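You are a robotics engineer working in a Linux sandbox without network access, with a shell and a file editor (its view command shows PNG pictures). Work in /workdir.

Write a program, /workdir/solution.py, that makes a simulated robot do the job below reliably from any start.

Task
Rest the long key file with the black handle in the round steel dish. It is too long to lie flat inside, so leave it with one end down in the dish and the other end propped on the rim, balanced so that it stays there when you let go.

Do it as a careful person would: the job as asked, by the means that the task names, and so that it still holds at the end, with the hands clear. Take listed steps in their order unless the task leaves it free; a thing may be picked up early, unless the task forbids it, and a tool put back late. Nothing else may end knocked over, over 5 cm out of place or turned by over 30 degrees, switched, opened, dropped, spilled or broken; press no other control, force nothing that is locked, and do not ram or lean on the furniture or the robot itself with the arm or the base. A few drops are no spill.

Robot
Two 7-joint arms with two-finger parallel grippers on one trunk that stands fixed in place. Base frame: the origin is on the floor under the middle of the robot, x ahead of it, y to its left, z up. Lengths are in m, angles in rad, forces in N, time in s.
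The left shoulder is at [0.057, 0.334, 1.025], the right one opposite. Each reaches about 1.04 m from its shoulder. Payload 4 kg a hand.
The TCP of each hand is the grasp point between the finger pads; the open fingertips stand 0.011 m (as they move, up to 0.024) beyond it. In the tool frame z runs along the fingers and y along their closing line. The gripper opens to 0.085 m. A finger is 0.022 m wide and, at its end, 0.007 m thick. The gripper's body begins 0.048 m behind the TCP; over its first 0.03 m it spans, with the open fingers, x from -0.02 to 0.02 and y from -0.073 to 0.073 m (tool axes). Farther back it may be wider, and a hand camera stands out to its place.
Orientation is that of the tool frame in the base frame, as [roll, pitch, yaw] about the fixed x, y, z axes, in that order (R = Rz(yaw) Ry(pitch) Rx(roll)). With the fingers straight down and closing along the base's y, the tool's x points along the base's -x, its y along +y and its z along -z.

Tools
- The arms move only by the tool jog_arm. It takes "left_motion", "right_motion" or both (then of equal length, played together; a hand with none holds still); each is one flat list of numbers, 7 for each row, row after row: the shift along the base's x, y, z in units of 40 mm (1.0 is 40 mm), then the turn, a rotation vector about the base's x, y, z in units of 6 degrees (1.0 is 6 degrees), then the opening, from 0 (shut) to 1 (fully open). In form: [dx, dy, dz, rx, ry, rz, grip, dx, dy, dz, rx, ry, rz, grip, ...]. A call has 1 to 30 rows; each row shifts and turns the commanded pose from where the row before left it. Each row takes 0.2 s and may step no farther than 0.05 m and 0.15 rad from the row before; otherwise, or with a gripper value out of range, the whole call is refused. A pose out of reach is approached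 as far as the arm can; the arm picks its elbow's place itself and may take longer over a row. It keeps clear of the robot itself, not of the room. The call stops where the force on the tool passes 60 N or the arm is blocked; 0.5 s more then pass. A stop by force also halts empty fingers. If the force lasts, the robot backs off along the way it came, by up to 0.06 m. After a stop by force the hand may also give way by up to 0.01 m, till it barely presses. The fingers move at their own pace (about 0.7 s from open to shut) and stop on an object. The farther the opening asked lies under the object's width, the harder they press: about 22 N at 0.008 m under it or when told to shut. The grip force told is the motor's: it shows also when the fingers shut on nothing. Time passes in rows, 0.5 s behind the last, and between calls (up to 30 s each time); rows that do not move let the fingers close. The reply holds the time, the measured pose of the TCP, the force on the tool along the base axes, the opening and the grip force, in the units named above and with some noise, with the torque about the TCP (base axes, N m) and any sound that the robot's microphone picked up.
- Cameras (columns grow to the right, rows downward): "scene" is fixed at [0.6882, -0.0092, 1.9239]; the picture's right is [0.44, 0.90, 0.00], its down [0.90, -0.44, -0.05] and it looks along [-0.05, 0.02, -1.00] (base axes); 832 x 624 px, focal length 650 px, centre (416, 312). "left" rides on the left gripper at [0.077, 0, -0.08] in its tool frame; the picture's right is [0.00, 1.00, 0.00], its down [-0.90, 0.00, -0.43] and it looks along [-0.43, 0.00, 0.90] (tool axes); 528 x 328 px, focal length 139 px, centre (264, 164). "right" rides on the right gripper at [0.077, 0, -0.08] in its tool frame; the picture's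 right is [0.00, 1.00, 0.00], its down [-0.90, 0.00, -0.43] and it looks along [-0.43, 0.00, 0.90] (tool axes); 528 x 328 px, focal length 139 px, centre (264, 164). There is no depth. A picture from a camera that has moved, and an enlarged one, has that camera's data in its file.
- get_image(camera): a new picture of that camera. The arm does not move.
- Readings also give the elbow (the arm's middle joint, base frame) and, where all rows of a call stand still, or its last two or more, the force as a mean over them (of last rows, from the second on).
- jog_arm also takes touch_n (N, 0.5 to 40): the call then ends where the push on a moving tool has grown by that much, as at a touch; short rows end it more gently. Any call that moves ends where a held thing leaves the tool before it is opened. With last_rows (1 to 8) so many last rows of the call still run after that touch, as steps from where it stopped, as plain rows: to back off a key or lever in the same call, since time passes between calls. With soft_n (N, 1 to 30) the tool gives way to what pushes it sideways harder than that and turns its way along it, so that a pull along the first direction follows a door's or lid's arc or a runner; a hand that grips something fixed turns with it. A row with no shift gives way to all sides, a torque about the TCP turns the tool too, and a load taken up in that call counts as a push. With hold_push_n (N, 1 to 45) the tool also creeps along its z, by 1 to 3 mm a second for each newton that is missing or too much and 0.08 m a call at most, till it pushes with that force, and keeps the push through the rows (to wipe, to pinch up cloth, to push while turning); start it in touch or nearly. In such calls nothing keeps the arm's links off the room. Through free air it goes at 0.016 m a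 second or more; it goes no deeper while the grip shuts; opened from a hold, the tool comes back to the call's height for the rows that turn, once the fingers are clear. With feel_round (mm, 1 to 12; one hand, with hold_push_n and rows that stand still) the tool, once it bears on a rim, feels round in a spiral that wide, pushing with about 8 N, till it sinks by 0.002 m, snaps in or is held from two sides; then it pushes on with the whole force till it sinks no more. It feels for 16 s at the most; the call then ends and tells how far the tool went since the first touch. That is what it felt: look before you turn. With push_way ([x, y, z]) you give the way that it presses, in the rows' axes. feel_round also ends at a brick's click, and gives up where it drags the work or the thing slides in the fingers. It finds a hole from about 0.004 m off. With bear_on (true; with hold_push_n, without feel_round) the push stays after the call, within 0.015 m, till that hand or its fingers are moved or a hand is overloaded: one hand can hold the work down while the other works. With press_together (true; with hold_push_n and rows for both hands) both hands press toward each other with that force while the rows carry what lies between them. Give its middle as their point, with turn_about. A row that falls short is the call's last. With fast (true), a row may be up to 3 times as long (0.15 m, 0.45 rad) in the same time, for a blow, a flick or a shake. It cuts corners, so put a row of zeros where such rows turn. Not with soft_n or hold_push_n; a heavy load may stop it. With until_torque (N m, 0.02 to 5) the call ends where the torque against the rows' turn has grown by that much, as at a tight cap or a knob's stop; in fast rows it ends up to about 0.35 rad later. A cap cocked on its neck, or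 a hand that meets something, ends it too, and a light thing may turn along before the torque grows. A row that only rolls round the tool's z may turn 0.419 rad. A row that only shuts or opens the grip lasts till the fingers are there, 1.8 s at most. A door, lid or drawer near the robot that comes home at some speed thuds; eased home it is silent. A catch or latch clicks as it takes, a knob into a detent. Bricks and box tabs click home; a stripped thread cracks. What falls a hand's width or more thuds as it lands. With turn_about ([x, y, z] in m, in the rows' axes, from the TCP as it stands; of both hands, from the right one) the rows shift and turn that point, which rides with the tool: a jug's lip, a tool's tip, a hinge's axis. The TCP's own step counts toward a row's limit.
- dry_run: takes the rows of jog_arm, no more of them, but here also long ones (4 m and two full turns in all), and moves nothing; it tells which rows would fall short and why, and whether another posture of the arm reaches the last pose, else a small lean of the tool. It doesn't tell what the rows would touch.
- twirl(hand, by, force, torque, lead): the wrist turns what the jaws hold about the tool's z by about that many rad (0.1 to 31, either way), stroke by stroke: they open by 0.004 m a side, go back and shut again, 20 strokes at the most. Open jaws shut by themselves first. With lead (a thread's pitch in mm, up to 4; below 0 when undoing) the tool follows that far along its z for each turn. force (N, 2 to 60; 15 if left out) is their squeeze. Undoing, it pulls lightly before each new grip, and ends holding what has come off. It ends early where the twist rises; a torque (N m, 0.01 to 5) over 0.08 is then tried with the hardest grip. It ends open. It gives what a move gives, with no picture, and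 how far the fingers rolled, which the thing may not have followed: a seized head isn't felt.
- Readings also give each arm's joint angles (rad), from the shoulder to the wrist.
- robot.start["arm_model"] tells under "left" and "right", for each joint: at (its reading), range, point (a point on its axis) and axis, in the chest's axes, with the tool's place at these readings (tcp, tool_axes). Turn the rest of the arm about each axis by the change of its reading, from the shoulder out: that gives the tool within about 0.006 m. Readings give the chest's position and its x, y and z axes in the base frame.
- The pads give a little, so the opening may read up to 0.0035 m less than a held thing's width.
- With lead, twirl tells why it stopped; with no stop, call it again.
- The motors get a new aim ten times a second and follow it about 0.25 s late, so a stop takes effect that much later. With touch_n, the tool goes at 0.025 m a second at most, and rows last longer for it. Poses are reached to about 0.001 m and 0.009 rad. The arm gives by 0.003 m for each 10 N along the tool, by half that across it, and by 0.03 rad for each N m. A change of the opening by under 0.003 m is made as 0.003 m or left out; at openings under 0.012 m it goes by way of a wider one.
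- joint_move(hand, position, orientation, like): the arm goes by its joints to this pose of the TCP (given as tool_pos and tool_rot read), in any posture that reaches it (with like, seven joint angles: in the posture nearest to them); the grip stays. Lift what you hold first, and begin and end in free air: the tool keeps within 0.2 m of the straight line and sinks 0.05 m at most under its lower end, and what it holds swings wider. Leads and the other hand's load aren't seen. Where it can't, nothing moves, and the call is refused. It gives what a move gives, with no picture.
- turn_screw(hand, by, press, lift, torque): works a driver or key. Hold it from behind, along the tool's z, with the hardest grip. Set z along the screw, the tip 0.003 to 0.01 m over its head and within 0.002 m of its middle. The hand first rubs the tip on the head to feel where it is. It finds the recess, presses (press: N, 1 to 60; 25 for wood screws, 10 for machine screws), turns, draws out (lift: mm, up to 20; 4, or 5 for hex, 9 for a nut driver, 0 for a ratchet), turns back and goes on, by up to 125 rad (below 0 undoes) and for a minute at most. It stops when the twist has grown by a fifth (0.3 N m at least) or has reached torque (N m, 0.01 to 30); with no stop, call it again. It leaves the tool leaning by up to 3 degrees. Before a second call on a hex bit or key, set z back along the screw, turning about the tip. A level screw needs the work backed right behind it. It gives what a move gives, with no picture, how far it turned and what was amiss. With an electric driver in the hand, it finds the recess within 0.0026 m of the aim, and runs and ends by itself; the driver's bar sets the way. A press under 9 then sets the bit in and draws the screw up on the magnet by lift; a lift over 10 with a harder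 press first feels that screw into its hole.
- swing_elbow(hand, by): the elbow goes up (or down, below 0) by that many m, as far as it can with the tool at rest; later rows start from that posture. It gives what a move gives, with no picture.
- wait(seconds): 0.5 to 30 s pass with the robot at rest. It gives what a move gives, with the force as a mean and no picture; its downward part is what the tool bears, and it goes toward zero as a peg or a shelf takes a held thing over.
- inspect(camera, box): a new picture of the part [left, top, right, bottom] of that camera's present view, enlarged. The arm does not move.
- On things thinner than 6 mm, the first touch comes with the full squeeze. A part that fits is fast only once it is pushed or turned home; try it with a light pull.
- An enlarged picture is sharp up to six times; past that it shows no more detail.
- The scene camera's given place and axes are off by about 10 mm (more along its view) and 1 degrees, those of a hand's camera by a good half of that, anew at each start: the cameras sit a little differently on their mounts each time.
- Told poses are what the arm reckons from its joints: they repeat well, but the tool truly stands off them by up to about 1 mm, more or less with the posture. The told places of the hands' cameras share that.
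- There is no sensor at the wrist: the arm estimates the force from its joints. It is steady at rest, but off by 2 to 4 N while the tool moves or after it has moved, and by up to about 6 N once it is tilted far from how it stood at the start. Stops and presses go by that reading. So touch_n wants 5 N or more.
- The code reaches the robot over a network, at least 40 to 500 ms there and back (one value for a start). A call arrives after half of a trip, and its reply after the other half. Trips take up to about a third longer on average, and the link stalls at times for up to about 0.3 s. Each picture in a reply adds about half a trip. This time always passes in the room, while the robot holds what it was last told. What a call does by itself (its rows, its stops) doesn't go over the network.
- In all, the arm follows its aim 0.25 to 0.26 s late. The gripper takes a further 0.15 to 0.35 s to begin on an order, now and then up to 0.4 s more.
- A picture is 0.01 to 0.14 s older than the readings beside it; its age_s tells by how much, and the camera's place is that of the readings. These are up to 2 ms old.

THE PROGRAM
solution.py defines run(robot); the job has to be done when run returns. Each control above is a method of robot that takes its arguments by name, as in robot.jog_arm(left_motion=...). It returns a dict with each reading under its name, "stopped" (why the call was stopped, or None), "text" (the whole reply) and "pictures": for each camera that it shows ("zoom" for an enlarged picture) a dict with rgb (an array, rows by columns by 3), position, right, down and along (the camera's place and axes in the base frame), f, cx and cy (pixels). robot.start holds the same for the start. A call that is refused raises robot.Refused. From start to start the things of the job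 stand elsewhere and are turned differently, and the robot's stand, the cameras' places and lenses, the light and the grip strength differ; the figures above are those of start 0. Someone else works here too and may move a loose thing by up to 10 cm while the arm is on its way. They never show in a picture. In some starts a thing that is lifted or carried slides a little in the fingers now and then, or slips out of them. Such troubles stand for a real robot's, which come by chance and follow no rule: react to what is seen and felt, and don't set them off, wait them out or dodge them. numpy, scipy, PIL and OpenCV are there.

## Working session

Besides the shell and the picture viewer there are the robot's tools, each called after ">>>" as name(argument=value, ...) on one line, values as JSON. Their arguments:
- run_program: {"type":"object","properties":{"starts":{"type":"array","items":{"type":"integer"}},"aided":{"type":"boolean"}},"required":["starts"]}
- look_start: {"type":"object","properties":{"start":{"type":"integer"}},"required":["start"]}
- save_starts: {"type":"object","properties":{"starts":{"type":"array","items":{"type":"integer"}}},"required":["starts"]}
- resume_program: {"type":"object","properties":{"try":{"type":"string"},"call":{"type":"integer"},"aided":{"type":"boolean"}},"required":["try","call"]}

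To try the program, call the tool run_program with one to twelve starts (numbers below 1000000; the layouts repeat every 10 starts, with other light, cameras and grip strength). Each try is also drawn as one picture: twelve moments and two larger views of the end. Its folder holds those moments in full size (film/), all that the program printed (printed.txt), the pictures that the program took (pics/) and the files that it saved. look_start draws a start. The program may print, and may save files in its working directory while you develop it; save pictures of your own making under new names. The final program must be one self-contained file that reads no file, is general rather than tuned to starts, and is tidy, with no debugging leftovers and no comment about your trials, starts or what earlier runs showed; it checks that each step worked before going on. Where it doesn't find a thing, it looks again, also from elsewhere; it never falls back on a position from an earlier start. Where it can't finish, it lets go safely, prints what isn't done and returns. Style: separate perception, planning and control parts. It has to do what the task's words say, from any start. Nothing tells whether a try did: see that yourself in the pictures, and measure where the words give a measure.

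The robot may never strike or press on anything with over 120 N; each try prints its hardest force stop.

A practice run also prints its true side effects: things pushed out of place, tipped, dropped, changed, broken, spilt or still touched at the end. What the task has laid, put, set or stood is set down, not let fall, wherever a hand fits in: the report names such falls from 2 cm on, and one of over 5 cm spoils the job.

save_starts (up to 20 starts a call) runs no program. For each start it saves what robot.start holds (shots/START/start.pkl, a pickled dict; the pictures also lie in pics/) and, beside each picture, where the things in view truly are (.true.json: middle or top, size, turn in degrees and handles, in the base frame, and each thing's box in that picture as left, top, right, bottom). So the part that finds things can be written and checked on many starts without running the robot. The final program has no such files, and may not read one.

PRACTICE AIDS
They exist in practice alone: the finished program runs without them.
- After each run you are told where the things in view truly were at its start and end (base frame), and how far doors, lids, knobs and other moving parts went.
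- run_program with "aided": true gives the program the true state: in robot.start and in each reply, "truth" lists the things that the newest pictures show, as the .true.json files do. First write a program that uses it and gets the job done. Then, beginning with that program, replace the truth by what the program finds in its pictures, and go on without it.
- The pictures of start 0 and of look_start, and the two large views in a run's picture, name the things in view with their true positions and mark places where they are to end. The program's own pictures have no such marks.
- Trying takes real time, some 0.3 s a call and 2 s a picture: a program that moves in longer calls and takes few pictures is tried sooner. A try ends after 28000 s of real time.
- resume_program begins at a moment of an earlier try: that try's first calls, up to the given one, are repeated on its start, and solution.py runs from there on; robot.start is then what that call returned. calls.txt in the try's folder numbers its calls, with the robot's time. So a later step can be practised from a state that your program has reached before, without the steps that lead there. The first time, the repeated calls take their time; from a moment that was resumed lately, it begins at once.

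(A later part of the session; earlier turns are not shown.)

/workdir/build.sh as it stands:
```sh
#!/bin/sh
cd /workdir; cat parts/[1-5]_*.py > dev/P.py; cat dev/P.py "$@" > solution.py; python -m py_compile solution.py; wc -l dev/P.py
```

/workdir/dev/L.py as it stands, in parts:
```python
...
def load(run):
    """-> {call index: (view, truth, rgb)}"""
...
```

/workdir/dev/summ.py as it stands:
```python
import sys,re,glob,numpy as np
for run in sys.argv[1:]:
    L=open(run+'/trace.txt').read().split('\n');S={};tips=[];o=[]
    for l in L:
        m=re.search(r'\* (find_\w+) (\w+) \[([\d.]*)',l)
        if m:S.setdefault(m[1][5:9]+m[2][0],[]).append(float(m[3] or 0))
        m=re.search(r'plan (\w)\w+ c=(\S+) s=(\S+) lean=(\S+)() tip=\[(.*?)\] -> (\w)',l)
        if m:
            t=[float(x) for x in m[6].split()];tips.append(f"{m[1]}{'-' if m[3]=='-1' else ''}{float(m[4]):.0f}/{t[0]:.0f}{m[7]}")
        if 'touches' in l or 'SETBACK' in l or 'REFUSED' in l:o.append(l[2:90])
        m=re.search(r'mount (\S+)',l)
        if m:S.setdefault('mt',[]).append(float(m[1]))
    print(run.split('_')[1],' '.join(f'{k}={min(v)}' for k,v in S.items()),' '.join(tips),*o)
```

```bash
cd /workdir && python dev/summ.py runs/012* | sed 's/SETBACK the file has slipped out of the fingers//'; sed -n '/STAGED/,$p' runs/012_start35/trace.txt | grep '\*' | cut -c1-170 | tail -22; cat > dev/moves.py <<'E'
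import pickle,sys,numpy as np
for run in sys.argv[1:]:
    log=pickle.load(open(f'{run}/log.pkl','rb'));last={}
    for i,(n,k,r) in enumerate(log):
        for t in r.get('truth') or []:
            if t['name']=='key file' or 'centre' not in t:continue
            s=np.array([*t['centre'],t.get('yaw',0)/1e3,t.get('tilt',0)/1e3])
            if t['name'] in last and np.abs(s-last[t['name']]).max()>.0015:print(run[5:],i,n,t['name'],np.round((s-last[t['name']])*1e3))
            last[t['name']]=s
E
python dev/moves.py runs/012*
```

```text
start21 mt=0.95 dishV=0.98 fileV=0.94 fileH=0.97 heldH=0.79 dishH=0.74 l20/0D l10/0D l20/60s l10/60s l10/61s l10/0D l10/0D l10/-0D  touches [850.4] shift [-36. -14.   0.]
start23 mt=0.96 dishV=0.96 fileV=0.96 fileH=0.92 heldH=0.8 dishH=0.78 l10/0D l10/0D r10/10D r0/0D r1/-3D  touches [850.5] shift [20. 12.  0.]
start28 mt=0.96 dishV=0.9 fileV=0.84 fileH=0.9 heldH=0.81 dishH=0.72 r20/0D r10/0D r20/-45s r20/-45s r22/-47s r10/0D r10/0D r11/1D  touches [849.9] shift [ 22. -12.   0.]
start29 mt=0.96 dishV=0.98 fileV=0.92 fileH=0.74 heldH=0.65 dishH=0.35 l20/0D l20/0D r40/120s r40/120s r45/114s r10/0D r10/0D r12/1D  touches [850.6] shift [ 0. 10.  0.]
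start35 mt=0.72 dishV=0.8 fileV=0.94 fileH=0.89 heldH=0.73 dishH=0.42 r30/-15D r30/-15D r30/80s r20/80s r20/80s r10/0D r10/0D r11/-2D  touches [850.5] shift [-6. 16.  0.]
start36 mt=0.96 dishV=0.92 fileV=0.89 fileH=0.96 heldH=0.84 dishH=0.55 l30/0D l30/0D l30/-45s l30/-45s l32/-46s r10/0D r10/0D r11/1D  touches [850.2] shift [ -8. -12.   0.]
start40 mt=0.94 dishV=0.89 fileV=0.92 fileH=0.87 heldH=0.81 dishH=0.82 l-20/0s l0/0s l2/-1s r20/0D r20/0D r30/-30D r30/-30D r30/-31D  touches [850.] shift [-20.  12.   0.]
start47 mt=0.95 dishV=0.83 fileV=0.79 fileH=0.79 heldH=0.67 dishH=0.4 l-30/-15s l-30/-15s l-23/-16s r20/0D r20/0D r40/100s r40/100s r39/100s r20/0D r20/0D r20/-0D  touches [850.1] shift [-2. 16.  0.]
* plan right c=3.07 s=1 lean=20.0 tip=[80.   0.  -2.2] -> spot [ 732. -154.  858.] 0
33 * find_dish HandView [0.42] true [0.679, -0.319, 0.871] -167.0 0 [0.85, 0.892]
33 * find_file HandView [0.89] [ 794.6 -305.6  857.5] [-47.3  -0. ]  ERR [0.6 0.4 0.5] true [0.794, -0.306, 0.857] -47.0 0 [0.85, 0.865]
39 * find_held_file HandView [0.79] [ 794.1 -305.4  925.7] [-47.1   0.7]  ERR [0.1 0.6 1.7] true [0.794, -0.306, 0.924] -47.0 0 [0.917, 0.932]
* plan right c=0.76 s=1 lean=19.5 tip=[79.9 -0.2 -5.4] -> spot [ 708. -154.  858.] -30
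41 * find_held_file HandView [0.73] [ 749.9 -177.2  927.3] [-30.2  -0.6]  ERR [-0.1 -0.2  1.3] true [0.75, -0.177, 0.926] -30.0 1 [0.916, 0.936]
43 * find_held_file HandView [0.77] [ 746.5 -177.2  868.7] [-30.3   2.6]  ERR [-2.5  0.8 -0.3] true [0.749, -0.178, 0.869] -30.0 1 [0.86, 0.877]
51 * find_dish View [0.81, 0.26] [ 674.2 -316.7  871.5] [0. 0.]  ERR [-4.8  2.3  0.5] true [0.679, -0.319, 0.871] -167.0 0 [0.85, 0.892]
51 * find_file View [0.97] [ 747.7 -172.4  859.7] [-30.   0.]  ERR [-3.3  5.6  2.7] true [0.751, -0.178, 0.857] -30.0 0 [0.85, 0.865]
* plan right c=0.31 s=1 lean=10.0 tip=[ 0.   0.  -4.1] -> DISH [ 677.8 -318.8  886.4] -30
53 * find_file HandView [0.97] [ 751.6 -178.3  857.1] [-29.7   0.1]  ERR [ 0.6 -0.3  0.1] true [0.751, -0.178, 0.857] -30.0 0 [0.85, 0.865]
* plan right c=0.06 s=1 lean=10.0 tip=[ 0.   0.  -4.1] -> DISH [ 679.8 -324.8  886.4] -30
56 * find_file HandView [0.97] [ 751.9 -178.5  857.6] [-29.6  -0.1]  ERR [ 0.9 -0.5  0.6] true [0.751, -0.178, 0.857] -30.0 0 [0.85, 0.865]
62 * find_held_file HandView [0.92] [ 753.4 -179.   925.1] [-29.3  -0.9]  ERR [ 1.4 -1.   1.1] true [0.752, -0.178, 0.924] -29.0 0 [0.917, 0.932]
* plan right c=0.05 s=1 lean=10.8 tip=[-1.7 -0.2 -6.7] -> DISH [ 679.8 -324.8  886.4] -30
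64 * find_held_file HandView [0.86] [ 719.8 -348.1  954. ] [-30.  14.]  ERR [ 0.8 -1.1  1. ] true [0.719, -0.347, 0.953] -30.0 15 [0.917, 0.989]
64 * find_dish HandView [0.73] [ 679.3 -319.4  871.5] [0. 0.]  ERR [ 0.3 -0.4  0.5] true [0.679, -0.319, 0.871] -167.0 0 [0.85, 0.892]
66 * find_held_file HandView [0.82] [ 723.  -343.2  908.9] [-29.9  13.8]  ERR [ 1.  -0.2  0.9] true [0.722, -0.343, 0.908] -30.0 15 [0.872, 0.944]
66 * find_dish HandView [0.68] [ 680.2 -319.7  871.5] [0. 0.]  ERR [ 1.2 -0.7  0.5] true [0.679, -0.319, 0.871] -167.0 0 [0.85, 0.892]
74 * find_dish View [0.8, 0.28] [ 676.  -322.8  871.5] [0. 0.]  ERR [-3.  -3.8  0.5] true [0.679, -0.319, 0.871] -167.0 0 [0.85, 0.892]
74 * find_file View [0.94] [ 720.7 -347.   894.2] [-29.6  11.3]  ERR [-3.3 -2.   4.2] true [0.724, -0.345, 0.89] -30.0 10 [0.864, 0.917]
* touches [850.5] shift [-6. 16.  0.]
012_start21 6 jog_arm door key [ 40. 109.   0.  -8.   0.]
012_start21 6 jog_arm lock core [-20.  55.   0.   0.   0.]
012_start21 6 jog_arm door key [60. 10.  0. 18.  0.]
012_start21 6 jog_arm lock core [20. 55.  0.  0.  0.]
012_start21 7 get_image door key [-100. -119.    0.  -10.    0.]
012_start21 7 get_image door key [ 40. 109.   0.  -8.   0.]
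012_start21 7 get_image lock core [   0. -110.    0.    0.    0.]
012_start21 7 get_image lock core [-20.  55.   0.   0.   0.]
012_start21 7 get_image door key [60. 10.  0. 18.  0.]
012_start21 7 get_image lock core [20. 55.  0.  0.  0.]
012_start21 8 jog_arm door key [-100. -119.    0.  -10.    0.]
012_start21 8 jog_arm door key [ 40. 109.   0.  -8.   0.]
012_start21 8 jog_arm lock core [   0. -110.    0.    0.    0.]
012_start21 8 jog_arm lock core [-20.  55.   0.   0.   0.]
012_start21 8 jog_arm door key [60. 10.  0. 18.  0.]
012_start21 8 jog_arm lock core [20. 55.  0.  0.  0.]
012_start21 9 jog_arm door key [-100. -119.    0.  -10.    0.]
012_start21 9 jog_arm door key [ 40. 109.   0.  -8.   0.]
012_start21 9 jog_arm lock core [   0. -110.    0.    0.    0.]
012_start21 9 jog_arm lock core [-20.  55.   0.   0.   0.]
012_start21 9 jog_arm door key [60. 10.  0. 18.  0.]
012_start21 9 jog_arm lock core [20. 55.  0.  0.  0.]
012_start21 10 get_image door key [-100. -119.    0.  -10.    0.]
012_start21 10 get_image door key [ 40. 109.   0.  -8.   0.]
012_start21 10 get_image lock core [   0. -110.    0.    0.    0.]
012_start21 10 get_image lock core [-20.  55.   0.   0.   0.]
012_start21 10 get_image door key [60. 10.  0. 18.  0.]
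012_start21 11 jog_arm door key [-100. -119.    0.  -10.    0.]
012_start21 11 jog_arm door key [ 40. 109.   0.  -8.   0.]
012_start21 11 jog_arm lock core [ 20. -55.   0.   0.   0.]
012_start21 11 jog_arm lock core [-20.  55.   0.   0.   0.]
012_start21 11 jog_arm door key [60. 10.  0. 18.  0.]
012_start21 12 jog_arm door key [-100. -119.    0.  -10.    0.]
012_start21 12 jog_arm door key [ 40. 109.   0.  -8.   0.]
012_start21 12 jog_arm lock core [ 20. -55.   0.   0.   0.]
012_start21 12 jog_arm lock core [-20.  55.   0.   0.   0.]
012_start21 12 jog_arm door key [60. 10.  0. 18.  0.]
012_start21 13 jog_arm door key [-100. -119.    0.  -10.    0.]
012_start21 13 jog_arm door key [ 40. 109.   0.  -8.   0.]
012_start21 13 jog_arm lock core [ 20. -55.   0.   0.   0.]
012_start21 13 jog_arm lock core [-20.  55.   0.   0.   0.]
012_start21 13 jog_arm door key [60. 10.  0. 18.  0.]
012_start21 14 jog_arm door key [-100. -119.    0.  -10.    0.]
012_start21 14 jog_arm door key [ 40. 109.   0.  -8.   0.]
012_start21 14 jog_arm lock core [ 20. -55.   0.   0.   0.]
012_start21 14 jog_arm lock core [-20.  55.   0.   0.   0.]
012_start21 14 jog_arm door key [60. 10.  0. 18.  0.]
012_start21 15 jog_arm door key [-100. -119.    0.  -10.    0.]
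012_start21 15 jog_arm door key [ 40. 109.   0.  -8.   0.]
012_start21 15 jog_arm lock core [ 20. -55.   0.   0.   0.]
012_start21 15 jog_arm lock core [-20.  55.   0.   0.   0.]
012_start21 15 jog_arm door key [60. 10.  0. 18.  0.]
012_start21 16 jog_arm door key [-100. -119.    0.  -10.    0.]
012_start21 16 jog_arm door key [ 40. 109.   0.  -8.   0.]
012_start21 16 jog_arm lock core [ 20. -55.   0.   0.   0.]
012_start21 16 jog_arm lock core [-20.  55.   0.   0.   0.]
012_start21 16 jog_arm door key [60. 10.  0. 18.  0.]
012_start21 17 jog_arm door key [-100. -119.    0.  -10.    0.]
012_start21 17 jog_arm door key [ 40. 109.   0.  -8.   0.]
012_start21 17 jog_arm lock core [ 20. -55.   0.   0.   0.]
012_start21 17 jog_arm lock core [-20.  55.   0.   0.   0.]
012_start21 17 jog_arm door key [60. 10.  0. 18.  0.]
012_start21 18 get_image door key [-100. -119.    0.  -10.    0.]
012_start21 18 get_image door key [ 40. 109.   0.  -8.   0.]
012_start21 18 get_image lock core [ 20. -55.   0.   0.   0.]
012_start21 18 get_image lock core [-20.  55.   0.   0.   0.]
012_start21 18 get_image door key [60. 10.  0. 18.  0.]
012_start21 19 jog_arm door key [-100. -119.    0.  -10.    0.]
012_start21 19 jog_arm door key [ 40. 109.   0.  -8.   0.]
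012_start21 19 jog_arm door key [60. 10.  0. 18.  0.]
012_start21 19 jog_arm lock core [ 20. -55.   0.   0.   0.]
012_start21 20 jog_arm door key [-100. -119.    0.  -10.    0.]
012_start21 42 jog_arm door key [ 40. 109.   0.  -8.   0.]
012_start21 42 jog_arm door key [60. 10.  0. 18.  0.]
012_start21 42 jog_arm lock core [-20.  55.   0.   0.   0.]
012_start21 43 get_image door key [-100. -119.    0.  -10.    0.]
012_start21 43 get_image door key [ 40. 109.   0.  -8.   0.]
012_start21 43 get_image door key [60. 10.  0. 18.  0.]
012_start21 43 get_image lock core [ 20. -55.   0.   0.   0.]
012_start21 43 get_image lock core [-20.  55.   0.   0.   0.]
012_start21 44 jog_arm door key [-100. -119.    0.  -10.    0.]
012_start21 44 jog_arm door key [ 40. 109.   0.  -8.   0.]
012_start21 44 jog_arm door key [60. 10.  0. 18.  0.]
012_start21 44 jog_arm lock core [ 20. -55.   0.   0.   0.]
012_start21 44 jog_arm lock core [-20.  55.   0.   0.   0.]
012_start21 45 get_image door key [-100. -119.    0.  -10.    0.]
012_start21 45 get_image door key [ 40. 109.   0.  -8.   0.]
012_start21 45 get_image door key [60. 10.  0. 18.  0.]
012_start21 45 get_image lock core [ 20. -55.   0.   0.   0.]
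012_start21 45 get_image lock core [-20.  55.   0.   0.   0.]
012_start21 46 jog_arm door key [-100. -119.    0.  -10.    0.]
012_start21 46 jog_arm door key [ 40. 109.   0.  -8.   0.]
012_start21 46 jog_arm door key [60. 10.  0. 18.  0.]
012_start21 46 jog_arm lock core [ 20. -55.   0.   0.   0.]
012_start21 46 jog_arm lock core [-20.  55.   0.   0.   0.]
012_start21 47 jog_arm door key [-100. -119.    0.  -10.    0.]
012_start21 47 jog_arm door key [ 40. 109.   0.  -8.   0.]
012_start21 47 jog_arm door key [60. 10.  0. 18.  0.]
012_start21 47 jog_arm lock core [ 20. -55.   0.   0.   0.]
012_start21 47 jog_arm lock core [-20.  55.   0.   0.   0.]
012_start21 48 jog_arm door key [-100. -119.    0.  -10.    0.]
012_start21 48 jog_arm door key [ 40. 109.   0.  -8.   0.]
012_start21 48 jog_arm door key [60. 10.  0. 18.  0.]
012_start21 48 jog_arm lock core [ 20. -55.   0.   0.   0.]
012_start21 48 jog_arm lock core [-20.  55.   0.   0.   0.]
012_start21 49 jog_arm door key [-100. -119.    0.  -10.    0.]
012_start21 49 jog_arm door key [ 40. 109.   0.  -8.   0.]
012_start21 49 jog_arm door key [60. 10.  0. 18.  0.]
012_start21 49 jog_arm lock core [ 20. -55.   0.   0.   0.]
012_start21 49 jog_arm lock core [-20.  55.   0.   0.   0.]
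012_start21 50 jog_arm door key [-100. -119.    0.  -10.    0.]
012_start21 50 jog_arm door key [ 40. 109.   0.  -8.   0.]
012_start21 50 jog_arm door key [60. 10.  0. 18.  0.]
012_start21 50 jog_arm lock core [ 20. -55.   0.   0.   0.]
012_start21 55 jog_arm door key [-100. -119.    0.  -10.    0.]
012_start21 55 jog_arm door key [ 40. 109.   0.  -8.   0.]
012_start21 55 jog_arm door key [60. 10.  0. 18.  0.]
012_start21 55 jog_arm lock core [-20.  55.   0.   0.   0.]
012_start21 56 jog_arm door key [-100. -119.    0.  -10.    0.]
012_start21 56 jog_arm door key [ 40. 109.   0.  -8.   0.]
012_start21 56 jog_arm door key [60. 10.  0. 18.  0.]
012_start21 56 jog_arm lock core [ 20. -55.   0.   0.   0.]
012_start21 56 jog_arm lock core [-20.  55.   0.   0.   0.]
012_start21 57 get_image door key [-100. -119.    0.  -10.    0.]
012_start21 57 get_image door key [ 40. 109.   0.  -8.   0.]
012_start21 57 get_image door key [60. 10.  0. 18.  0.]
012_start21 57 get_image lock core [ 20. -55.   0.   0.   0.]
012_start21 57 get_image lock core [-20.  55.   0.   0.   0.]
012_start21 58 jog_arm door key [-100. -119.    0.  -10.    0.]
012_start21 58 jog_arm door key [ 40. 109.   0.  -8.   0.]
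012_start21 58 jog_arm door key [60. 10.  0. 18.  0.]
012_start21 58 jog_arm lock core [ 20. -55.   0.   0.   0.]
012_start21 58 jog_arm lock core [-20.  55.   0.   0.   0.]
012_start21 59 jog_arm door key [-100. -119.    0.  -10.    0.]
012_start21 59 jog_arm door key [ 40. 109.   0.  -8.   0.]
012_start21 59 jog_arm door key [60. 10.  0. 18.  0.]
012_start21 59 jog_arm lock core [ 20. -55.   0.   0.   0.]
012_start21 59 jog_arm lock core [-20.  55.   0.   0.   0.]
012_start21 60 get_image door key [-100. -119.    0.  -10.    0.]
012_start21 60 get_image door key [ 40. 109.   0.  -8.   0.]
012_start21 60 get_image door key [60. 10.  0. 18.  0.]
012_start21 60 get_image lock core [ 20. -55.   0.   0.   0.]
012_start21 60 get_image lock core [-20.  55.   0.   0.   0.]
012_start21 61 jog_arm door key [-100. -119.    0.  -10.    0.]
012_start21 61 jog_arm door key [ 40. 109.   0.  -8.   0.]
012_start21 61 jog_arm door key [60. 10.  0. 18.  0.]
012_start21 61 jog_arm lock core [ 20. -55.   0.   0.   0.]
012_start21 61 jog_arm lock core [-20.  55.   0.   0.   0.]
012_start21 62 jog_arm door key [-100. -119.    0.  -10.    0.]
012_start21 62 jog_arm door key [ 40. 109.   0.  -8.   0.]
012_start21 62 jog_arm door key [60. 10.  0. 18.  0.]
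012_start21 62 jog_arm lock core [ 20. -55.   0.   0.   0.]
012_start21 62 jog_arm lock core [-20.  55.   0.   0.   0.]
012_start21 63 jog_arm door key [-100. -119.    0.  -10.    0.]
012_start21 63 jog_arm door key [ 40. 109.   0.  -8.   0.]
012_start21 63 jog_arm door key [60. 10.  0. 18.  0.]
012_start21 63 jog_arm lock core [ 20. -55.   0.   0.   0.]
012_start21 63 jog_arm lock core [-20.  55.   0.   0.   0.]
012_start21 64 jog_arm door key [-100. -119.    0.  -10.    0.]
012_start21 64 jog_arm door key [ 40. 109.   0.  -8.   0.]
012_start21 64 jog_arm door key [60. 10.  0. 18.  0.]
012_start21 64 jog_arm lock core [ 20. -55.   0.   0.   0.]
012_start21 64 jog_arm lock core [-20.  55.   0.   0.   0.]
012_start21 65 jog_arm door key [-100. -119.    0.  -10.    0.]
012_start21 65 jog_arm door key [ 40. 109.   0.  -8.   0.]
012_start21 65 jog_arm door key [60. 10.  0. 18.  0.]
012_start21 65 jog_arm lock core [ 20. -55.   0.   0.   0.]
012_start21 65 jog_arm lock core [-20.  55.   0.   0.   0.]
012_start21 66 get_image door key [-100. -119.    0.  -10.    0.]
012_start21 66 get_image door key [ 40. 109.   0.  -8.   0.]
012_start21 66 get_image door key [60. 10.  0. 18.  0.]
012_start21 66 get_image lock core [ 20. -55.   0.   0.   0.]
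012_start21 66 get_image lock core [-20.  55.   0.   0.   0.]
012_start21 67 jog_arm door key [-100. -119.    0.  -10.    0.]
012_start21 69 jog_arm door key [ 40. 109.   0.  -8.   0.]
012_start21 70 get_image door key [ -40. -109.    0.    8.    0.]
012_start21 70 get_image door key [ 40. 109.   0.  -8.   0.]
012_start21 71 jog_arm door key [ -40. -109.    0.    8.    0.]
012_start21 71 jog_arm door key [ 40. 109.   0.  -8.   0.]
012_start21 72 jog_arm door key [ -40. -109.    0.    8.    0.]
012_start21 72 jog_arm door key [ 40. 109.   0.  -8.   0.]
012_start21 73 jog_arm door key [ -40. -109.    0.    8.    0.]
012_start21 73 jog_arm door key [ 40. 109.   0.  -8.   0.]
012_start21 74 jog_arm door key [ -40. -109.    0.    8.    0.]
< truncated lines 215-736 >
...0. -55.   0.   0.   0.]
012_start40 24 get_image door key [60. 10.  0. 18.  0.]
012_start40 24 get_image lock core [-20.  55.   0.   0.   0.]
012_start40 25 jog_arm door key [-100. -119.    0.  -10.    0.]
012_start40 25 jog_arm door key [ 40. 109.   0.  -8.   0.]
012_start40 25 jog_arm lock core [ 20. -55.   0.   0.   0.]
012_start40 25 jog_arm door key [60. 10.  0. 18.  0.]
012_start40 25 jog_arm lock core [-20.  55.   0.   0.   0.]
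012_start40 26 get_image door key [-100. -119.    0.  -10.    0.]
012_start40 26 get_image door key [ 40. 109.   0.  -8.   0.]
012_start40 26 get_image lock core [ 20. -55.   0.   0.   0.]
012_start40 26 get_image door key [60. 10.  0. 18.  0.]
012_start40 26 get_image lock core [-20.  55.   0.   0.   0.]
012_start40 27 jog_arm door key [-100. -119.    0.  -10.    0.]
012_start40 27 jog_arm door key [ 40. 109.   0.  -8.   0.]
012_start40 27 jog_arm lock core [ 20. -55.   0.   0.   0.]
012_start40 27 jog_arm door key [60. 10.  0. 18.  0.]
012_start40 27 jog_arm lock core [-20.  55.   0.   0.   0.]
012_start40 28 jog_arm door key [-100. -119.    0.  -10.    0.]
012_start40 28 jog_arm door key [ 40. 109.   0.  -8.   0.]
012_start40 28 jog_arm lock core [ 20. -55.   0.   0.   0.]
012_start40 28 jog_arm door key [60. 10.  0. 18.  0.]
012_start40 28 jog_arm lock core [-20.  55.   0.   0.   0.]
012_start40 29 jog_arm door key [-100. -119.    0.  -10.    0.]
012_start40 29 jog_arm door key [ 40. 109.   0.  -8.   0.]
012_start40 29 jog_arm lock core [ 20. -55.   0.   0.   0.]
012_start40 29 jog_arm door key [60. 10.  0. 18.  0.]
012_start40 29 jog_arm lock core [-20.  55.   0.   0.   0.]
012_start40 30 jog_arm door key [-100. -119.    0.  -10.    0.]
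012_start40 30 jog_arm door key [ 40. 109.   0.  -8.   0.]
012_start40 30 jog_arm lock core [ 20. -55.   0.   0.   0.]
012_start40 30 jog_arm door key [60. 10.  0. 18.  0.]
012_start40 30 jog_arm lock core [-20.  55.   0.   0.   0.]
012_start40 31 jog_arm door key [-100. -119.    0.  -10.    0.]
012_start40 31 jog_arm door key [ 40. 109.   0.  -8.   0.]
012_start40 31 jog_arm lock core [ 20. -55.   0.   0.   0.]
012_start40 31 jog_arm door key [60. 10.  0. 18.  0.]
012_start40 31 jog_arm lock core [-20.  55.   0.   0.   0.]
012_start40 35 jog_arm door key [-100. -119.    0.  -10.    0.]
012_start40 35 jog_arm door key [ 40. 109.   0.  -8.   0.]
012_start40 35 jog_arm door key [60. 10.  0. 18.  0.]
012_start40 35 jog_arm lock core [ 20. -55.   0.   0.   0.]
012_start40 35 jog_arm lock core [-20.  55.   0.   0.   0.]
012_start40 36 jog_arm door key [-100. -119.    0.  -10.    0.]
012_start40 36 jog_arm door key [ 40. 109.   0.  -8.   0.]
012_start40 36 jog_arm lock core [ 20. -55.   0.   0.   0.]
012_start40 36 jog_arm door key [60. 10.  0. 18.  0.]
012_start40 36 jog_arm lock core [-20.  55.   0.   0.   0.]
012_start40 37 get_image door key [-100. -119.    0.  -10.    0.]
012_start40 37 get_image door key [ 40. 109.   0.  -8.   0.]
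012_start40 37 get_image lock core [ 20. -55.   0.   0.   0.]
012_start40 37 get_image door key [60. 10.  0. 18.  0.]
012_start40 37 get_image lock core [-20.  55.   0.   0.   0.]
012_start40 38 jog_arm door key [-100. -119.    0.  -10.    0.]
012_start40 38 jog_arm door key [ 40. 109.   0.  -8.   0.]
012_start40 38 jog_arm lock core [ 20. -55.   0.   0.   0.]
012_start40 38 jog_arm door key [60. 10.  0. 18.  0.]
012_start40 38 jog_arm lock core [-20.  55.   0.   0.   0.]
012_start40 39 jog_arm door key [-100. -119.    0.  -10.    0.]
012_start40 39 jog_arm door key [ 40. 109.   0.  -8.   0.]
012_start40 39 jog_arm door key [60. 10.  0. 18.  0.]
012_start40 39 jog_arm lock core [ 20. -55.   0.   0.   0.]
012_start40 39 jog_arm lock core [-20.  55.   0.   0.   0.]
012_start40 40 get_image door key [-100. -119.    0.  -10.    0.]
012_start40 40 get_image door key [ 40. 109.   0.  -8.   0.]
012_start40 40 get_image door key [60. 10.  0. 18.  0.]
012_start40 40 get_image lock core [ 20. -55.   0.   0.   0.]
012_start40 40 get_image lock core [-20.  55.   0.   0.   0.]
012_start40 41 jog_arm door key [-100. -119.    0.  -10.    0.]
012_start40 41 jog_arm door key [ 40. 109.   0.  -8.   0.]
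012_start40 41 jog_arm lock core [ 20. -55.   0.   0.   0.]
012_start40 41 jog_arm door key [60. 10.  0. 18.  0.]
012_start40 41 jog_arm lock core [-20.  55.   0.   0.   0.]
012_start40 42 jog_arm door key [-100. -119.    0.  -10.    0.]
012_start40 42 jog_arm door key [ 40. 109.   0.  -8.   0.]
012_start40 42 jog_arm door key [60. 10.  0. 18.  0.]
012_start40 42 jog_arm lock core [ 20. -55.   0.   0.   0.]
012_start40 42 jog_arm lock core [-20.  55.   0.   0.   0.]
012_start40 43 jog_arm door key [-100. -119.    0.  -10.    0.]
012_start40 43 jog_arm door key [ 40. 109.   0.  -8.   0.]
012_start40 43 jog_arm door key [60. 10.  0. 18.  0.]
012_start40 43 jog_arm lock core [ 20. -55.   0.   0.   0.]
012_start40 43 jog_arm lock core [-20.  55.   0.   0.   0.]
012_start40 44 jog_arm door key [-100. -119.    0.  -10.    0.]
012_start40 44 jog_arm door key [ 40. 109.   0.  -8.   0.]
012_start40 44 jog_arm door key [60. 10.  0. 18.  0.]
012_start40 44 jog_arm lock core [ 20. -55.   0.   0.   0.]
012_start40 44 jog_arm lock core [-20.  55.   0.   0.   0.]
012_start40 45 jog_arm door key [-100. -119.    0.  -10.    0.]
012_start40 45 jog_arm door key [ 40. 109.   0.  -8.   0.]
012_start40 45 jog_arm lock core [ 20. -55.   0.   0.   0.]
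012_start40 45 jog_arm door key [60. 10.  0. 18.  0.]
012_start40 45 jog_arm lock core [-20.  55.   0.   0.   0.]
012_start40 46 get_image door key [-100. -119.    0.  -10.    0.]
012_start40 46 get_image door key [ 40. 109.   0.  -8.   0.]
012_start40 46 get_image lock core [ 20. -55.   0.   0.   0.]
012_start40 46 get_image door key [60. 10.  0. 18.  0.]
012_start40 46 get_image lock core [-20.  55.   0.   0.   0.]
012_start40 47 jog_arm door key [-100. -119.    0.  -10.    0.]
012_start47 6 jog_arm door key [ 40. 110.   0.  -8.   0.]
012_start47 6 jog_arm door key [60. 10.  0. 18.  0.]
012_start47 6 jog_arm lock core [-20.  55.   0.   0.   0.]
012_start47 6 jog_arm lock core [20. 55.  0.  0.  0.]
012_start47 7 get_image door key [-100. -120.    0.  -10.    0.]
012_start47 7 get_image door key [ 40. 110.   0.  -8.   0.]
012_start47 7 get_image door key [60. 10.  0. 18.  0.]
012_start47 7 get_image lock core [   0. -110.    0.    0.    0.]
012_start47 7 get_image lock core [-20.  55.   0.   0.   0.]
012_start47 7 get_image lock core [20. 55.  0.  0.  0.]
012_start47 8 jog_arm door key [-100. -120.    0.  -10.    0.]
012_start47 8 jog_arm door key [ 40. 110.   0.  -8.   0.]
012_start47 8 jog_arm door key [60. 10.  0. 18.  0.]
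012_start47 8 jog_arm lock core [   0. -110.    0.    0.    0.]
012_start47 8 jog_arm lock core [-20.  55.   0.   0.   0.]
012_start47 8 jog_arm lock core [20. 55.  0.  0.  0.]
012_start47 9 jog_arm door key [-100. -120.    0.  -10.    0.]
012_start47 9 jog_arm door key [ 40. 110.   0.  -8.   0.]
012_start47 9 jog_arm door key [60. 10.  0. 18.  0.]
012_start47 9 jog_arm lock core [   0. -110.    0.    0.    0.]
012_start47 9 jog_arm lock core [-20.  55.   0.   0.   0.]
012_start47 9 jog_arm lock core [20. 55.  0.  0.  0.]
012_start47 10 get_image door key [-100. -120.    0.  -10.    0.]
012_start47 10 get_image door key [ 40. 110.   0.  -8.   0.]
012_start47 10 get_image door key [60. 10.  0. 18.  0.]
012_start47 10 get_image lock core [   0. -110.    0.    0.    0.]
012_start47 10 get_image lock core [-20.  55.   0.   0.   0.]
012_start47 10 get_image lock core [20. 55.  0.  0.  0.]
012_start47 11 jog_arm door key [-100. -120.    0.  -10.    0.]
012_start47 11 jog_arm door key [ 40. 110.   0.  -8.   0.]
012_start47 11 jog_arm door key [60. 10.  0. 18.  0.]
012_start47 11 jog_arm lock core [   0. -110.    0.    0.    0.]
012_start47 11 jog_arm lock core [-20.  55.   0.   0.   0.]
012_start47 11 jog_arm lock core [20. 55.  0.  0.  0.]
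012_start47 12 jog_arm door key [-100. -120.    0.  -10.    0.]
012_start47 12 jog_arm door key [ 40. 110.   0.  -8.   0.]
012_start47 12 jog_arm door key [60. 10.  0. 18.  0.]
012_start47 12 jog_arm lock core [   0. -110.    0.    0.    0.]
012_start47 12 jog_arm lock core [-20.  55.   0.   0.   0.]
012_start47 12 jog_arm lock core [20. 55.  0.  0.  0.]
012_start47 13 jog_arm door key [-100. -120.    0.  -10.    0.]
012_start47 13 jog_arm door key [ 40. 110.   0.  -8.   0.]
012_start47 13 jog_arm door key [60. 10.  0. 18.  0.]
012_start47 13 jog_arm lock core [   0. -110.    0.    0.    0.]
012_start47 13 jog_arm lock core [-20.  55.   0.   0.   0.]
012_start47 13 jog_arm lock core [20. 55.  0.  0.  0.]
012_start47 14 jog_arm door key [-100. -120.    0.  -10.    0.]
012_start47 14 jog_arm door key [ 40. 110.   0.  -8.   0.]
012_start47 14 jog_arm door key [60. 10.  0. 18.  0.]
012_start47 14 jog_arm lock core [   0. -110.    0.    0.    0.]
012_start47 14 jog_arm lock core [-20.  55.   0.   0.   0.]
012_start47 14 jog_arm lock core [20. 55.  0.  0.  0.]
012_start47 15 jog_arm door key [-100. -120.    0.  -10.    0.]
012_start47 15 jog_arm door key [ 40. 110.   0.  -8.   0.]
012_start47 15 jog_arm door key [60. 10.  0. 18.  0.]
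012_start47 15 jog_arm lock core [   0. -110.    0.    0.    0.]
012_start47 15 jog_arm lock core [-20.  55.   0.   0.   0.]
012_start47 15 jog_arm lock core [20. 55.  0.  0.  0.]
012_start47 16 jog_arm door key [-100. -120.    0.  -10.    0.]
012_start47 16 jog_arm door key [ 40. 110.   0.  -8.   0.]
012_start47 16 jog_arm door key [60. 10.  0. 18.  0.]
012_start47 16 jog_arm lock core [   0. -110.    0.    0.    0.]
012_start47 16 jog_arm lock core [-20.  55.   0.   0.   0.]
012_start47 16 jog_arm lock core [20. 55.  0.  0.  0.]
012_start47 17 jog_arm door key [-100. -120.    0.  -10.    0.]
012_start47 17 jog_arm door key [ 40. 110.   0.  -8.   0.]
012_start47 17 jog_arm door key [60. 10.  0. 18.  0.]
012_start47 17 jog_arm lock core [   0. -110.    0.    0.    0.]
012_start47 17 jog_arm lock core [-20.  55.   0.   0.   0.]
012_start47 17 jog_arm lock core [20. 55.  0.  0.  0.]
012_start47 18 get_image door key [-100. -120.    0.  -10.    0.]
012_start47 18 get_image door key [ 40. 110.   0.  -8.   0.]
012_start47 18 get_image door key [60. 10.  0. 18.  0.]
012_start47 18 get_image lock core [   0. -110.    0.    0.    0.]
012_start47 18 get_image lock core [-20.  55.   0.   0.   0.]
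012_start47 18 get_image lock core [20. 55.  0.  0.  0.]
012_start47 19 jog_arm door key [-100. -120.    0.  -10.    0.]
012_start47 19 jog_arm door key [ 40. 110.   0.  -8.   0.]
012_start47 19 jog_arm door key [60. 10.  0. 18.  0.]
012_start47 19 jog_arm lock core [   0. -110.    0.    0.    0.]
012_start47 19 jog_arm lock core [-20.  55.   0.   0.   0.]
012_start47 19 jog_arm lock core [20. 55.  0.  0.  0.]
012_start47 20 get_image door key [-100. -120.    0.  -10.    0.]
012_start47 20 get_image door key [ 40. 110.   0.  -8.   0.]
012_start47 20 get_image door key [60. 10.  0. 18.  0.]
012_start47 20 get_image lock core [   0. -110.    0.    0.    0.]
012_start47 20 get_image lock core [-20.  55.   0.   0.   0.]
012_start47 20 get_image lock core [20. 55.  0.  0.  0.]
012_start47 21 jog_arm door key [-100. -120.    0.  -10.    0.]
012_start47 21 jog_arm door key [ 40. 110.   0.  -8.   0.]
012_start47 21 jog_arm door key [60. 10.  0. 18.  0.]
012_start47 22 get_image door key [-100. -120.    0.  -10.    0.]
012_start47 22 get_image door key [ 40. 110.   0.  -8.   0.]
012_start47 22 get_image door key [60. 10.  0. 18.  0.]
012_start47 23 jog_arm door key [-100. -120.    0.  -10.    0.]
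012_start47 23 jog_arm door key [ 40. 110.   0.  -8.   0.]
012_start47 23 jog_arm door key [60. 10.  0. 18.  0.]
012_start47 24 get_image door key [-100. -120.    0.  -10.    0.]
012_start47 24 get_image door key [ 40. 110.   0.  -8.   0.]
012_start47 24 get_image door key [60. 10.  0. 18.  0.]
012_start47 25 jog_arm door key [-100. -120.    0.  -10.    0.]
012_start47 25 jog_arm door key [ 40. 110.   0.  -8.   0.]
012_start47 25 jog_arm door key [60. 10.  0. 18.  0.]
012_start47 26 jog_arm door key [-100. -120.    0.  -10.    0.]
012_start47 26 jog_arm door key [ 40. 110.   0.  -8.   0.]
012_start47 26 jog_arm door key [60. 10.  0. 18.  0.]
012_start47 27 jog_arm door key [-100. -120.    0.  -10.    0.]
012_start47 27 jog_arm door key [ 40. 110.   0.  -8.   0.]
012_start47 27 jog_arm door key [60. 10.  0. 18.  0.]
012_start47 28 jog_arm door key [-100. -120.    0.  -10.    0.]
012_start47 28 jog_arm door key [ 40. 110.   0.  -8.   0.]
012_start47 28 jog_arm door key [60. 10.  0. 18.  0.]
012_start47 29 jog_arm door key [-100. -120.    0.  -10.    0.]
012_start47 29 jog_arm door key [ 40. 110.   0.  -8.   0.]
012_start47 29 jog_arm door key [60. 10.  0. 18.  0.]
012_start47 34 jog_arm door key [-100. -120.    0.  -10.    0.]
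012_start47 34 jog_arm door key [ 40. 110.   0.  -8.   0.]
012_start47 34 jog_arm door key [60. 10.  0. 18.  0.]
012_start47 35 jog_arm door key [-100. -120.    0.  -10.    0.]
012_start47 35 jog_arm door key [ 40. 110.   0.  -8.   0.]
012_start47 35 jog_arm door key [60. 10.  0. 18.  0.]
012_start47 36 get_image door key [-100. -120.    0.  -10.    0.]
012_start47 36 get_image door key [ 40. 110.   0.  -8.   0.]
012_start47 36 get_image door key [60. 10.  0. 18.  0.]
012_start47 37 jog_arm door key [-100. -120.    0.  -10.    0.]
012_start47 37 jog_arm door key [ 40. 110.   0.  -8.   0.]
012_start47 37 jog_arm door key [60. 10.  0. 18.  0.]
012_start47 38 jog_arm door key [-100. -120.    0.  -10.    0.]
012_start47 38 jog_arm door key [ 40. 110.   0.  -8.   0.]
012_start47 38 jog_arm door key [60. 10.  0. 18.  0.]
012_start47 39 get_image door key [-100. -120.    0.  -10.    0.]
012_start47 39 get_image door key [ 40. 110.   0.  -8.   0.]
012_start47 39 get_image door key [60. 10.  0. 18.  0.]
012_start47 40 jog_arm door key [-100. -120.    0.  -10.    0.]
012_start47 40 jog_arm door key [ 40. 110.   0.  -8.   0.]
012_start47 40 jog_arm door key [60. 10.  0. 18.  0.]
012_start47 41 jog_arm door key [-100. -120.    0.  -10.    0.]
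012_start47 41 jog_arm door key [ 40. 110.   0.  -8.   0.]
012_start47 41 jog_arm door key [60. 10.  0. 18.  0.]
012_start47 42 jog_arm door key [-100. -120.    0.  -10.    0.]
012_start47 42 jog_arm door key [ 40. 110.   0.  -8.   0.]
012_start47 42 jog_arm door key [60. 10.  0. 18.  0.]
012_start47 43 jog_arm door key [-100. -120.    0.  -10.    0.]
012_start47 43 jog_arm door key [ 40. 110.   0.  -8.   0.]
012_start47 43 jog_arm door key [60. 10.  0. 18.  0.]
012_start47 44 jog_arm door key [-100. -120.    0.  -10.    0.]
012_start47 44 jog_arm door key [ 40. 110.   0.  -8.   0.]
012_start47 44 jog_arm door key [60. 10.  0. 18.  0.]
012_start47 45 get_image door key [-100. -120.    0.  -10.    0.]
012_start47 45 get_image door key [ 40. 110.   0.  -8.   0.]
012_start47 45 get_image door key [60. 10.  0. 18.  0.]
012_start47 47 jog_arm door key [-100. -120.    0.  -10.    0.]
```

```bash
cd /workdir && sed -i "s/if t\['name'\]=='key file' or/if 'steel parts' not in t['name'] or/" dev/moves.py && python dev/moves.py runs/012* | head -12; ./build.sh dev/trace.py
```

```text
012_start23 23 jog_arm steel parts dish [ 0. -3.  0.  0.  0.]
012_start23 24 jog_arm steel parts dish [  8. -68.   0.  -2.   0.]
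012_start35 24 jog_arm steel parts dish [-29.  11.   0.   0.   0.]
1158 dev/P.py
```

>>> run_program(starts=[100,101,102,103,104,105,106,107,108,109,110,111])

```text
start 100: the program ran to its end; ended at 126 s after 56 calls; force stops 0; side effects: none; picture: runs/013_start100/film.png
truly, at the start (base frame, m): key file middle [0.734, 0.301, 0.857], turned 92.0 degrees; steel parts dish middle [0.846, -0.142, 0.871], turned -50.0 degrees
truly, at the end (base frame, m): key file middle [0.886, -0.11, 0.89], turned 38.0 degrees; steel parts dish middle [0.846, -0.142, 0.871], turned -50.0 degrees
truly, parts that move: main bench cells drawer slides from 0 (shut) to 320 (open) mm: 0 at the start, 0 to 0 on the way, 0 at the end; rekey set button slides from 0 (shut) to 3 (open) mm: -0 at the start, -0 to -0 on the way, -0 at the end; main bench picks drawer slides from 0 (shut) to 320 (open) mm: 0 at the start, 0 to 0 on the way, 0 at the end; ignition plug turns from 0 (shut) to 90 (open) degrees: 0 at the start, 0 to 0 on the way, 0 at the end
Done: the file rests with its handle in the dish and its blade on the rim.

start 101: the program ran to its end; ended at 70 s after 30 calls; force stops 0; side effects: none; picture: runs/013_start101/film.png
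truly, at the start (base frame, m): key file middle [0.624, 0.425, 0.857], turned 103.0 degrees; steel parts dish middle [0.739, 0.002, 0.871], turned 5.0 degrees
truly, at the end (base frame, m): key file middle [0.79, 0.008, 0.89], turned 8.0 degrees; steel parts dish middle [0.739, 0.002, 0.871], turned 5.0 degrees
truly, parts that move: main bench cells drawer slides from 0 (shut) to 320 (open) mm: 0 at the start, 0 to 0 on the way, 0 at the end; tweezers arm turns from 0 (shut) to 3 (open) degrees: -0 at the start, -0 to -0 on the way, -0 at the end; main bench car blanks drawer slides from 0 (shut) to 320 (open) mm: 0 at the start, 0 to 0 on the way, 0 at the end; main bench picks drawer slides from 0 (shut) to 320 (open) mm: 0 at the start, 0 to 0 on the way, 0 at the end; practice cylinder plug turns from 0 (shut) to 90 (open) degrees: 0 at the start, 0 to 0 on the way, 0 at the end
Done: the file rests with its handle in the dish and its blade on the rim.

start 102: the program ran to its end; ended at 71 s after 31 calls; force stops 0; side effects: none; picture: runs/013_start102/film.png
truly, at the start (base frame, m): key file middle [0.661, 0.113, 0.857], turned 6.0 degrees; steel parts dish middle [0.705, -0.307, 0.871], turned 49.0 degrees
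truly, at the end (base frame, m): key file middle [0.756, -0.301, 0.89], turned 8.0 degrees; steel parts dish middle [0.705, -0.307, 0.871], turned 49.0 degrees
truly, parts that move: main bench cells drawer slides from 0 (shut) to 320 (open) mm: 0 at the start, 0 to 0 on the way, 0 at the end; main bench picks drawer slides from 0 (shut) to 320 (open) mm: 0 at the start, 0 to 0 on the way, 0 at the end
Done: the file rests with its handle in the dish and its blade on the rim.

start 103: the program ran to its end; ended at 71 s after 31 calls; force stops 0; side effects: none; picture: runs/013_start103/film.png
truly, at the start (base frame, m): key file middle [0.63, 0.253, 0.857], turned 107.0 degrees; steel parts dish middle [0.672, -0.127, 0.871], turned 110.0 degrees; plug follower middle [0.688, 0.03, 0.856], turned -84.0 degrees
truly, at the end (base frame, m): key file middle [0.721, -0.141, 0.89], turned -16.0 degrees; steel parts dish middle [0.672, -0.127, 0.871], turned 110.0 degrees
truly, parts that move: main bench cells drawer slides from 0 (shut) to 320 (open) mm: 0 at the start, 0 to 0 on the way, 0 at the end; tweezers arm turns from 0 (shut) to 3 (open) degrees: -0 at the start, -0 to -0 on the way, -0 at the end; practice cylinder plug turns from 0 (shut) to 90 (open) degrees: 0 at the start, 0 to 0 on the way, 0 at the end; main bench picks drawer slides from 0 (shut) to 320 (open) mm: 0 at the start, 0 to 0 on the way, 0 at the end
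Done: the file rests with its handle in the dish and its blade on the rim.

start 104: the program ran to its end; ended at 123 s after 58 calls; force stops 0; side effects: none; picture: runs/013_start104/film.png
truly, at the start (base frame, m): key file middle [0.651, 0.282, 0.857], turned -156.0 degrees; steel parts dish middle [0.76, -0.211, 0.871], turned -2.0 degrees
truly, at the end (base frame, m): key file middle [0.78, -0.163, 0.89], turned 67.0 degrees; steel parts dish middle [0.76, -0.211, 0.871], turned -2.0 degrees
truly, parts that move: main bench cells drawer slides from 0 (shut) to 320 (open) mm: 0 at the start, 0 to 0 on the way, 0 at the end; tweezers arm turns from 0 (shut) to 3 (open) degrees: -0 at the start, -0 to -0 on the way, -0 at the end; main bench car blanks drawer slides from 0 (shut) to 320 (open) mm: 0 at the start, 0 to 0 on the way, 0 at the end; main bench picks drawer slides from 0 (shut) to 320 (open) mm: 0 at the start, 0 to 0 on the way, 0 at the end
Done: the file rests with its handle in the dish and its blade on the rim.

start 105: the program ran to its end; ended at 75 s after 35 calls; force stops 0; side effects: none; picture: runs/013_start105/film.png
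truly, at the start (base frame, m): key file middle [0.712, 0.287, 0.857], turned 38.0 degrees; steel parts dish middle [0.708, -0.33, 0.871], turned -167.0 degrees
truly, at the end (base frame, m): key file middle [0.749, -0.299, 0.89], turned 38.0 degrees; steel parts dish middle [0.708, -0.33, 0.871], turned -167.0 degrees
truly, parts that move: main bench cells drawer slides from 0 (shut) to 320 (open) mm: 0 at the start, 0 to 0 on the way, 0 at the end; main bench picks drawer slides from 0 (shut) to 320 (open) mm: 0 at the start, 0 to 0 on the way, 0 at the end; tweezers arm turns from 0 (shut) to 3 (open) degrees: -0 at the start, -0 to -0 on the way, -0 at the end
Done: the file rests with its handle in the dish and its blade on the rim.

start 106: the program ran to its end; ended at 76 s after 31 calls; force stops 0; side effects: none; picture: runs/013_start106/film.png
truly, at the start (base frame, m): key file middle [0.668, 0.021, 0.857], turned -69.0 degrees; steel parts dish middle [0.631, -0.349, 0.871], turned 152.0 degrees
truly, at the end (base frame, m): key file middle [0.672, -0.38, 0.89], turned -38.0 degrees; steel parts dish middle [0.631, -0.349, 0.871], turned 152.0 degrees
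truly, parts that move: main bench cells drawer slides from 0 (shut) to 320 (open) mm: 0 at the start, 0 to 0 on the way, 0 at the end; main bench picks drawer slides from 0 (shut) to 320 (open) mm: 0 at the start, 0 to 0 on the way, 0 at the end
Done: the file rests with its handle in the dish and its blade on the rim.

start 107: the program ran to its end; ended at 143 s after 55 calls; force stops 0; side effects: none; picture: runs/013_start107/film.png
truly, at the start (base frame, m): key file middle [0.747, 0.22, 0.857], turned 178.0 degrees; steel parts dish middle [0.85, -0.178, 0.871], turned -130.0 degrees
truly, at the end (base frame, m): key file middle [0.891, -0.146, 0.89], turned 38.0 degrees; steel parts dish middle [0.85, -0.178, 0.871], turned -130.0 degrees
truly, parts that move: main bench cells drawer slides from 0 (shut) to 320 (open) mm: 0 at the start, 0 to 0 on the way, 0 at the end; tweezers arm turns from 0 (shut) to 3 (open) degrees: -0 at the start, -0 to -0 on the way, -0 at the end; main bench picks drawer slides from 0 (shut) to 320 (open) mm: 0 at the start, 0 to 0 on the way, 0 at the end; ignition plug turns from 0 (shut) to 90 (open) degrees: 0 at the start, 0 to 0 on the way, 0 at the end
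Done: the file rests with its handle in the dish and its blade on the rim.

start 108: the program ran to its end; ended at 77 s after 31 calls; force stops 0; side effects: none; picture: runs/013_start108/film.png
truly, at the start (base frame, m): key file middle [0.559, 0.116, 0.857], turned 102.0 degrees; steel parts dish middle [0.776, -0.148, 0.871], turned 26.0 degrees
truly, at the end (base frame, m): key file middle [0.807, -0.107, 0.89], turned 53.0 degrees; steel parts dish middle [0.776, -0.148, 0.871], turned 26.0 degrees
truly, parts that move: main bench picks drawer slides from 0 (shut) to 320 (open) mm: 0 at the start, 0 to 0 on the way, 0 at the end; main bench cells drawer slides from 0 (shut) to 320 (open) mm: 0 at the start, 0 to 0 on the way, 0 at the end; ignition plug turns from 0 (shut) to 90 (open) degrees: 0 at the start, 0 to 0 on the way, 0 at the end; practice cylinder plug turns from 0 (shut) to 90 (open) degrees: 0 at the start, 0 to 0 on the way, 0 at the end
Done: the file rests with its handle in the dish and its blade on the rim.

start 109: the program ran to its end; ended at 76 s after 32 calls; force stops 0; side effects: none; picture: runs/013_start109/film.png
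truly, at the start (base frame, m): key file middle [0.723, 0.175, 0.857], turned 42.0 degrees; steel parts dish middle [0.691, -0.142, 0.871], turned -62.0 degrees
truly, at the end (base frame, m): key file middle [0.742, -0.142, 0.89], turned 0.0 degrees; steel parts dish middle [0.691, -0.142, 0.871], turned -62.0 degrees
truly, parts that move: main bench cells drawer slides from 0 (shut) to 320 (open) mm: 0 at the start, 0 to 0 on the way, 0 at the end; main bench picks drawer slides from 0 (shut) to 320 (open) mm: 0 at the start, 0 to 0 on the way, 0 at the end
Done: the file rests with its handle in the dish and its blade on the rim.

start 110: the program ran to its end; ended at 121 s after 54 calls; force stops 0; side effects: none; picture: runs/013_start110/film.png
truly, at the start (base frame, m): key file middle [0.735, 0.3, 0.857], turned 92.0 degrees; steel parts dish middle [0.846, -0.142, 0.871], turned -50.0 degrees
truly, at the end (base frame, m): key file middle [0.886, -0.111, 0.89], turned 38.0 degrees; steel parts dish middle [0.846, -0.142, 0.871], turned -50.0 degrees
truly, parts that move: main bench cells drawer slides from 0 (shut) to 320 (open) mm: 0 at the start, 0 to 0 on the way, 0 at the end; rekeyable cylinder plug turns from 0 (shut) to 90 (open) degrees: 0 at the start, 0 to 0 on the way, 0 at the end; rekey set button slides from 0 (shut) to 3 (open) mm: -0 at the start, -0 to -0 on the way, -0 at the end; practice cylinder plug turns from 0 (shut) to 90 (open) degrees: 0 at the start, 0 to 0 on the way, 0 at the end; tweezers arm turns from 0 (shut) to 3 (open) degrees: -0 at the start, -0 to -0 on the way, -0 at the end; main bench picks drawer slides from 0 (shut) to 320 (open) mm: 0 at the start, 0 to 0 on the way, 0 at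 the end; ignition plug turns from 0 (shut) to 90 (open) degrees: 0 at the start, 0 to 0 on the way, 0 at the end
Done: the file rests with its handle in the dish and its blade on the rim.

start 111: the program ran to its end; ended at 77 s after 31 calls; force stops 0; side effects: none; picture: runs/013_start111/film.png
truly, at the start (base frame, m): key file middle [0.624, 0.425, 0.857], turned 103.0 degrees; steel parts dish middle [0.739, 0.002, 0.871], turned 5.0 degrees; main bench picks drawer middle [0.727, -0.106, 0.74], slid to 0.0 (shut 0.0, open 0.32)
truly, at the end (base frame, m): key file middle [0.789, 0.002, 0.89], turned 0.0 degrees; steel parts dish middle [0.739, 0.002, 0.871], turned 5.0 degrees
truly, parts that move: main bench picks drawer slides from 0 (shut) to 320 (open) mm: 0 at the start, 0 to 0 on the way, 0 at the end; main bench cells drawer slides from 0 (shut) to 320 (open) mm: 0 at the start, 0 to 0 on the way, 0 at the end; tweezers arm turns from 0 (shut) to 3 (open) degrees: -0 at the start, -0 to -0 on the way, -0 at the end; main bench car blanks drawer slides from 0 (shut) to 320 (open) mm: 0 at the start, 0 to 0 on the way, 0 at the end; practice cylinder plug turns from 0 (shut) to 90 (open) degrees: 0 at the start, 0 to 0 on the way, 0 at the end
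Done: the file rests with its handle in the dish and its blade on the rim.
```

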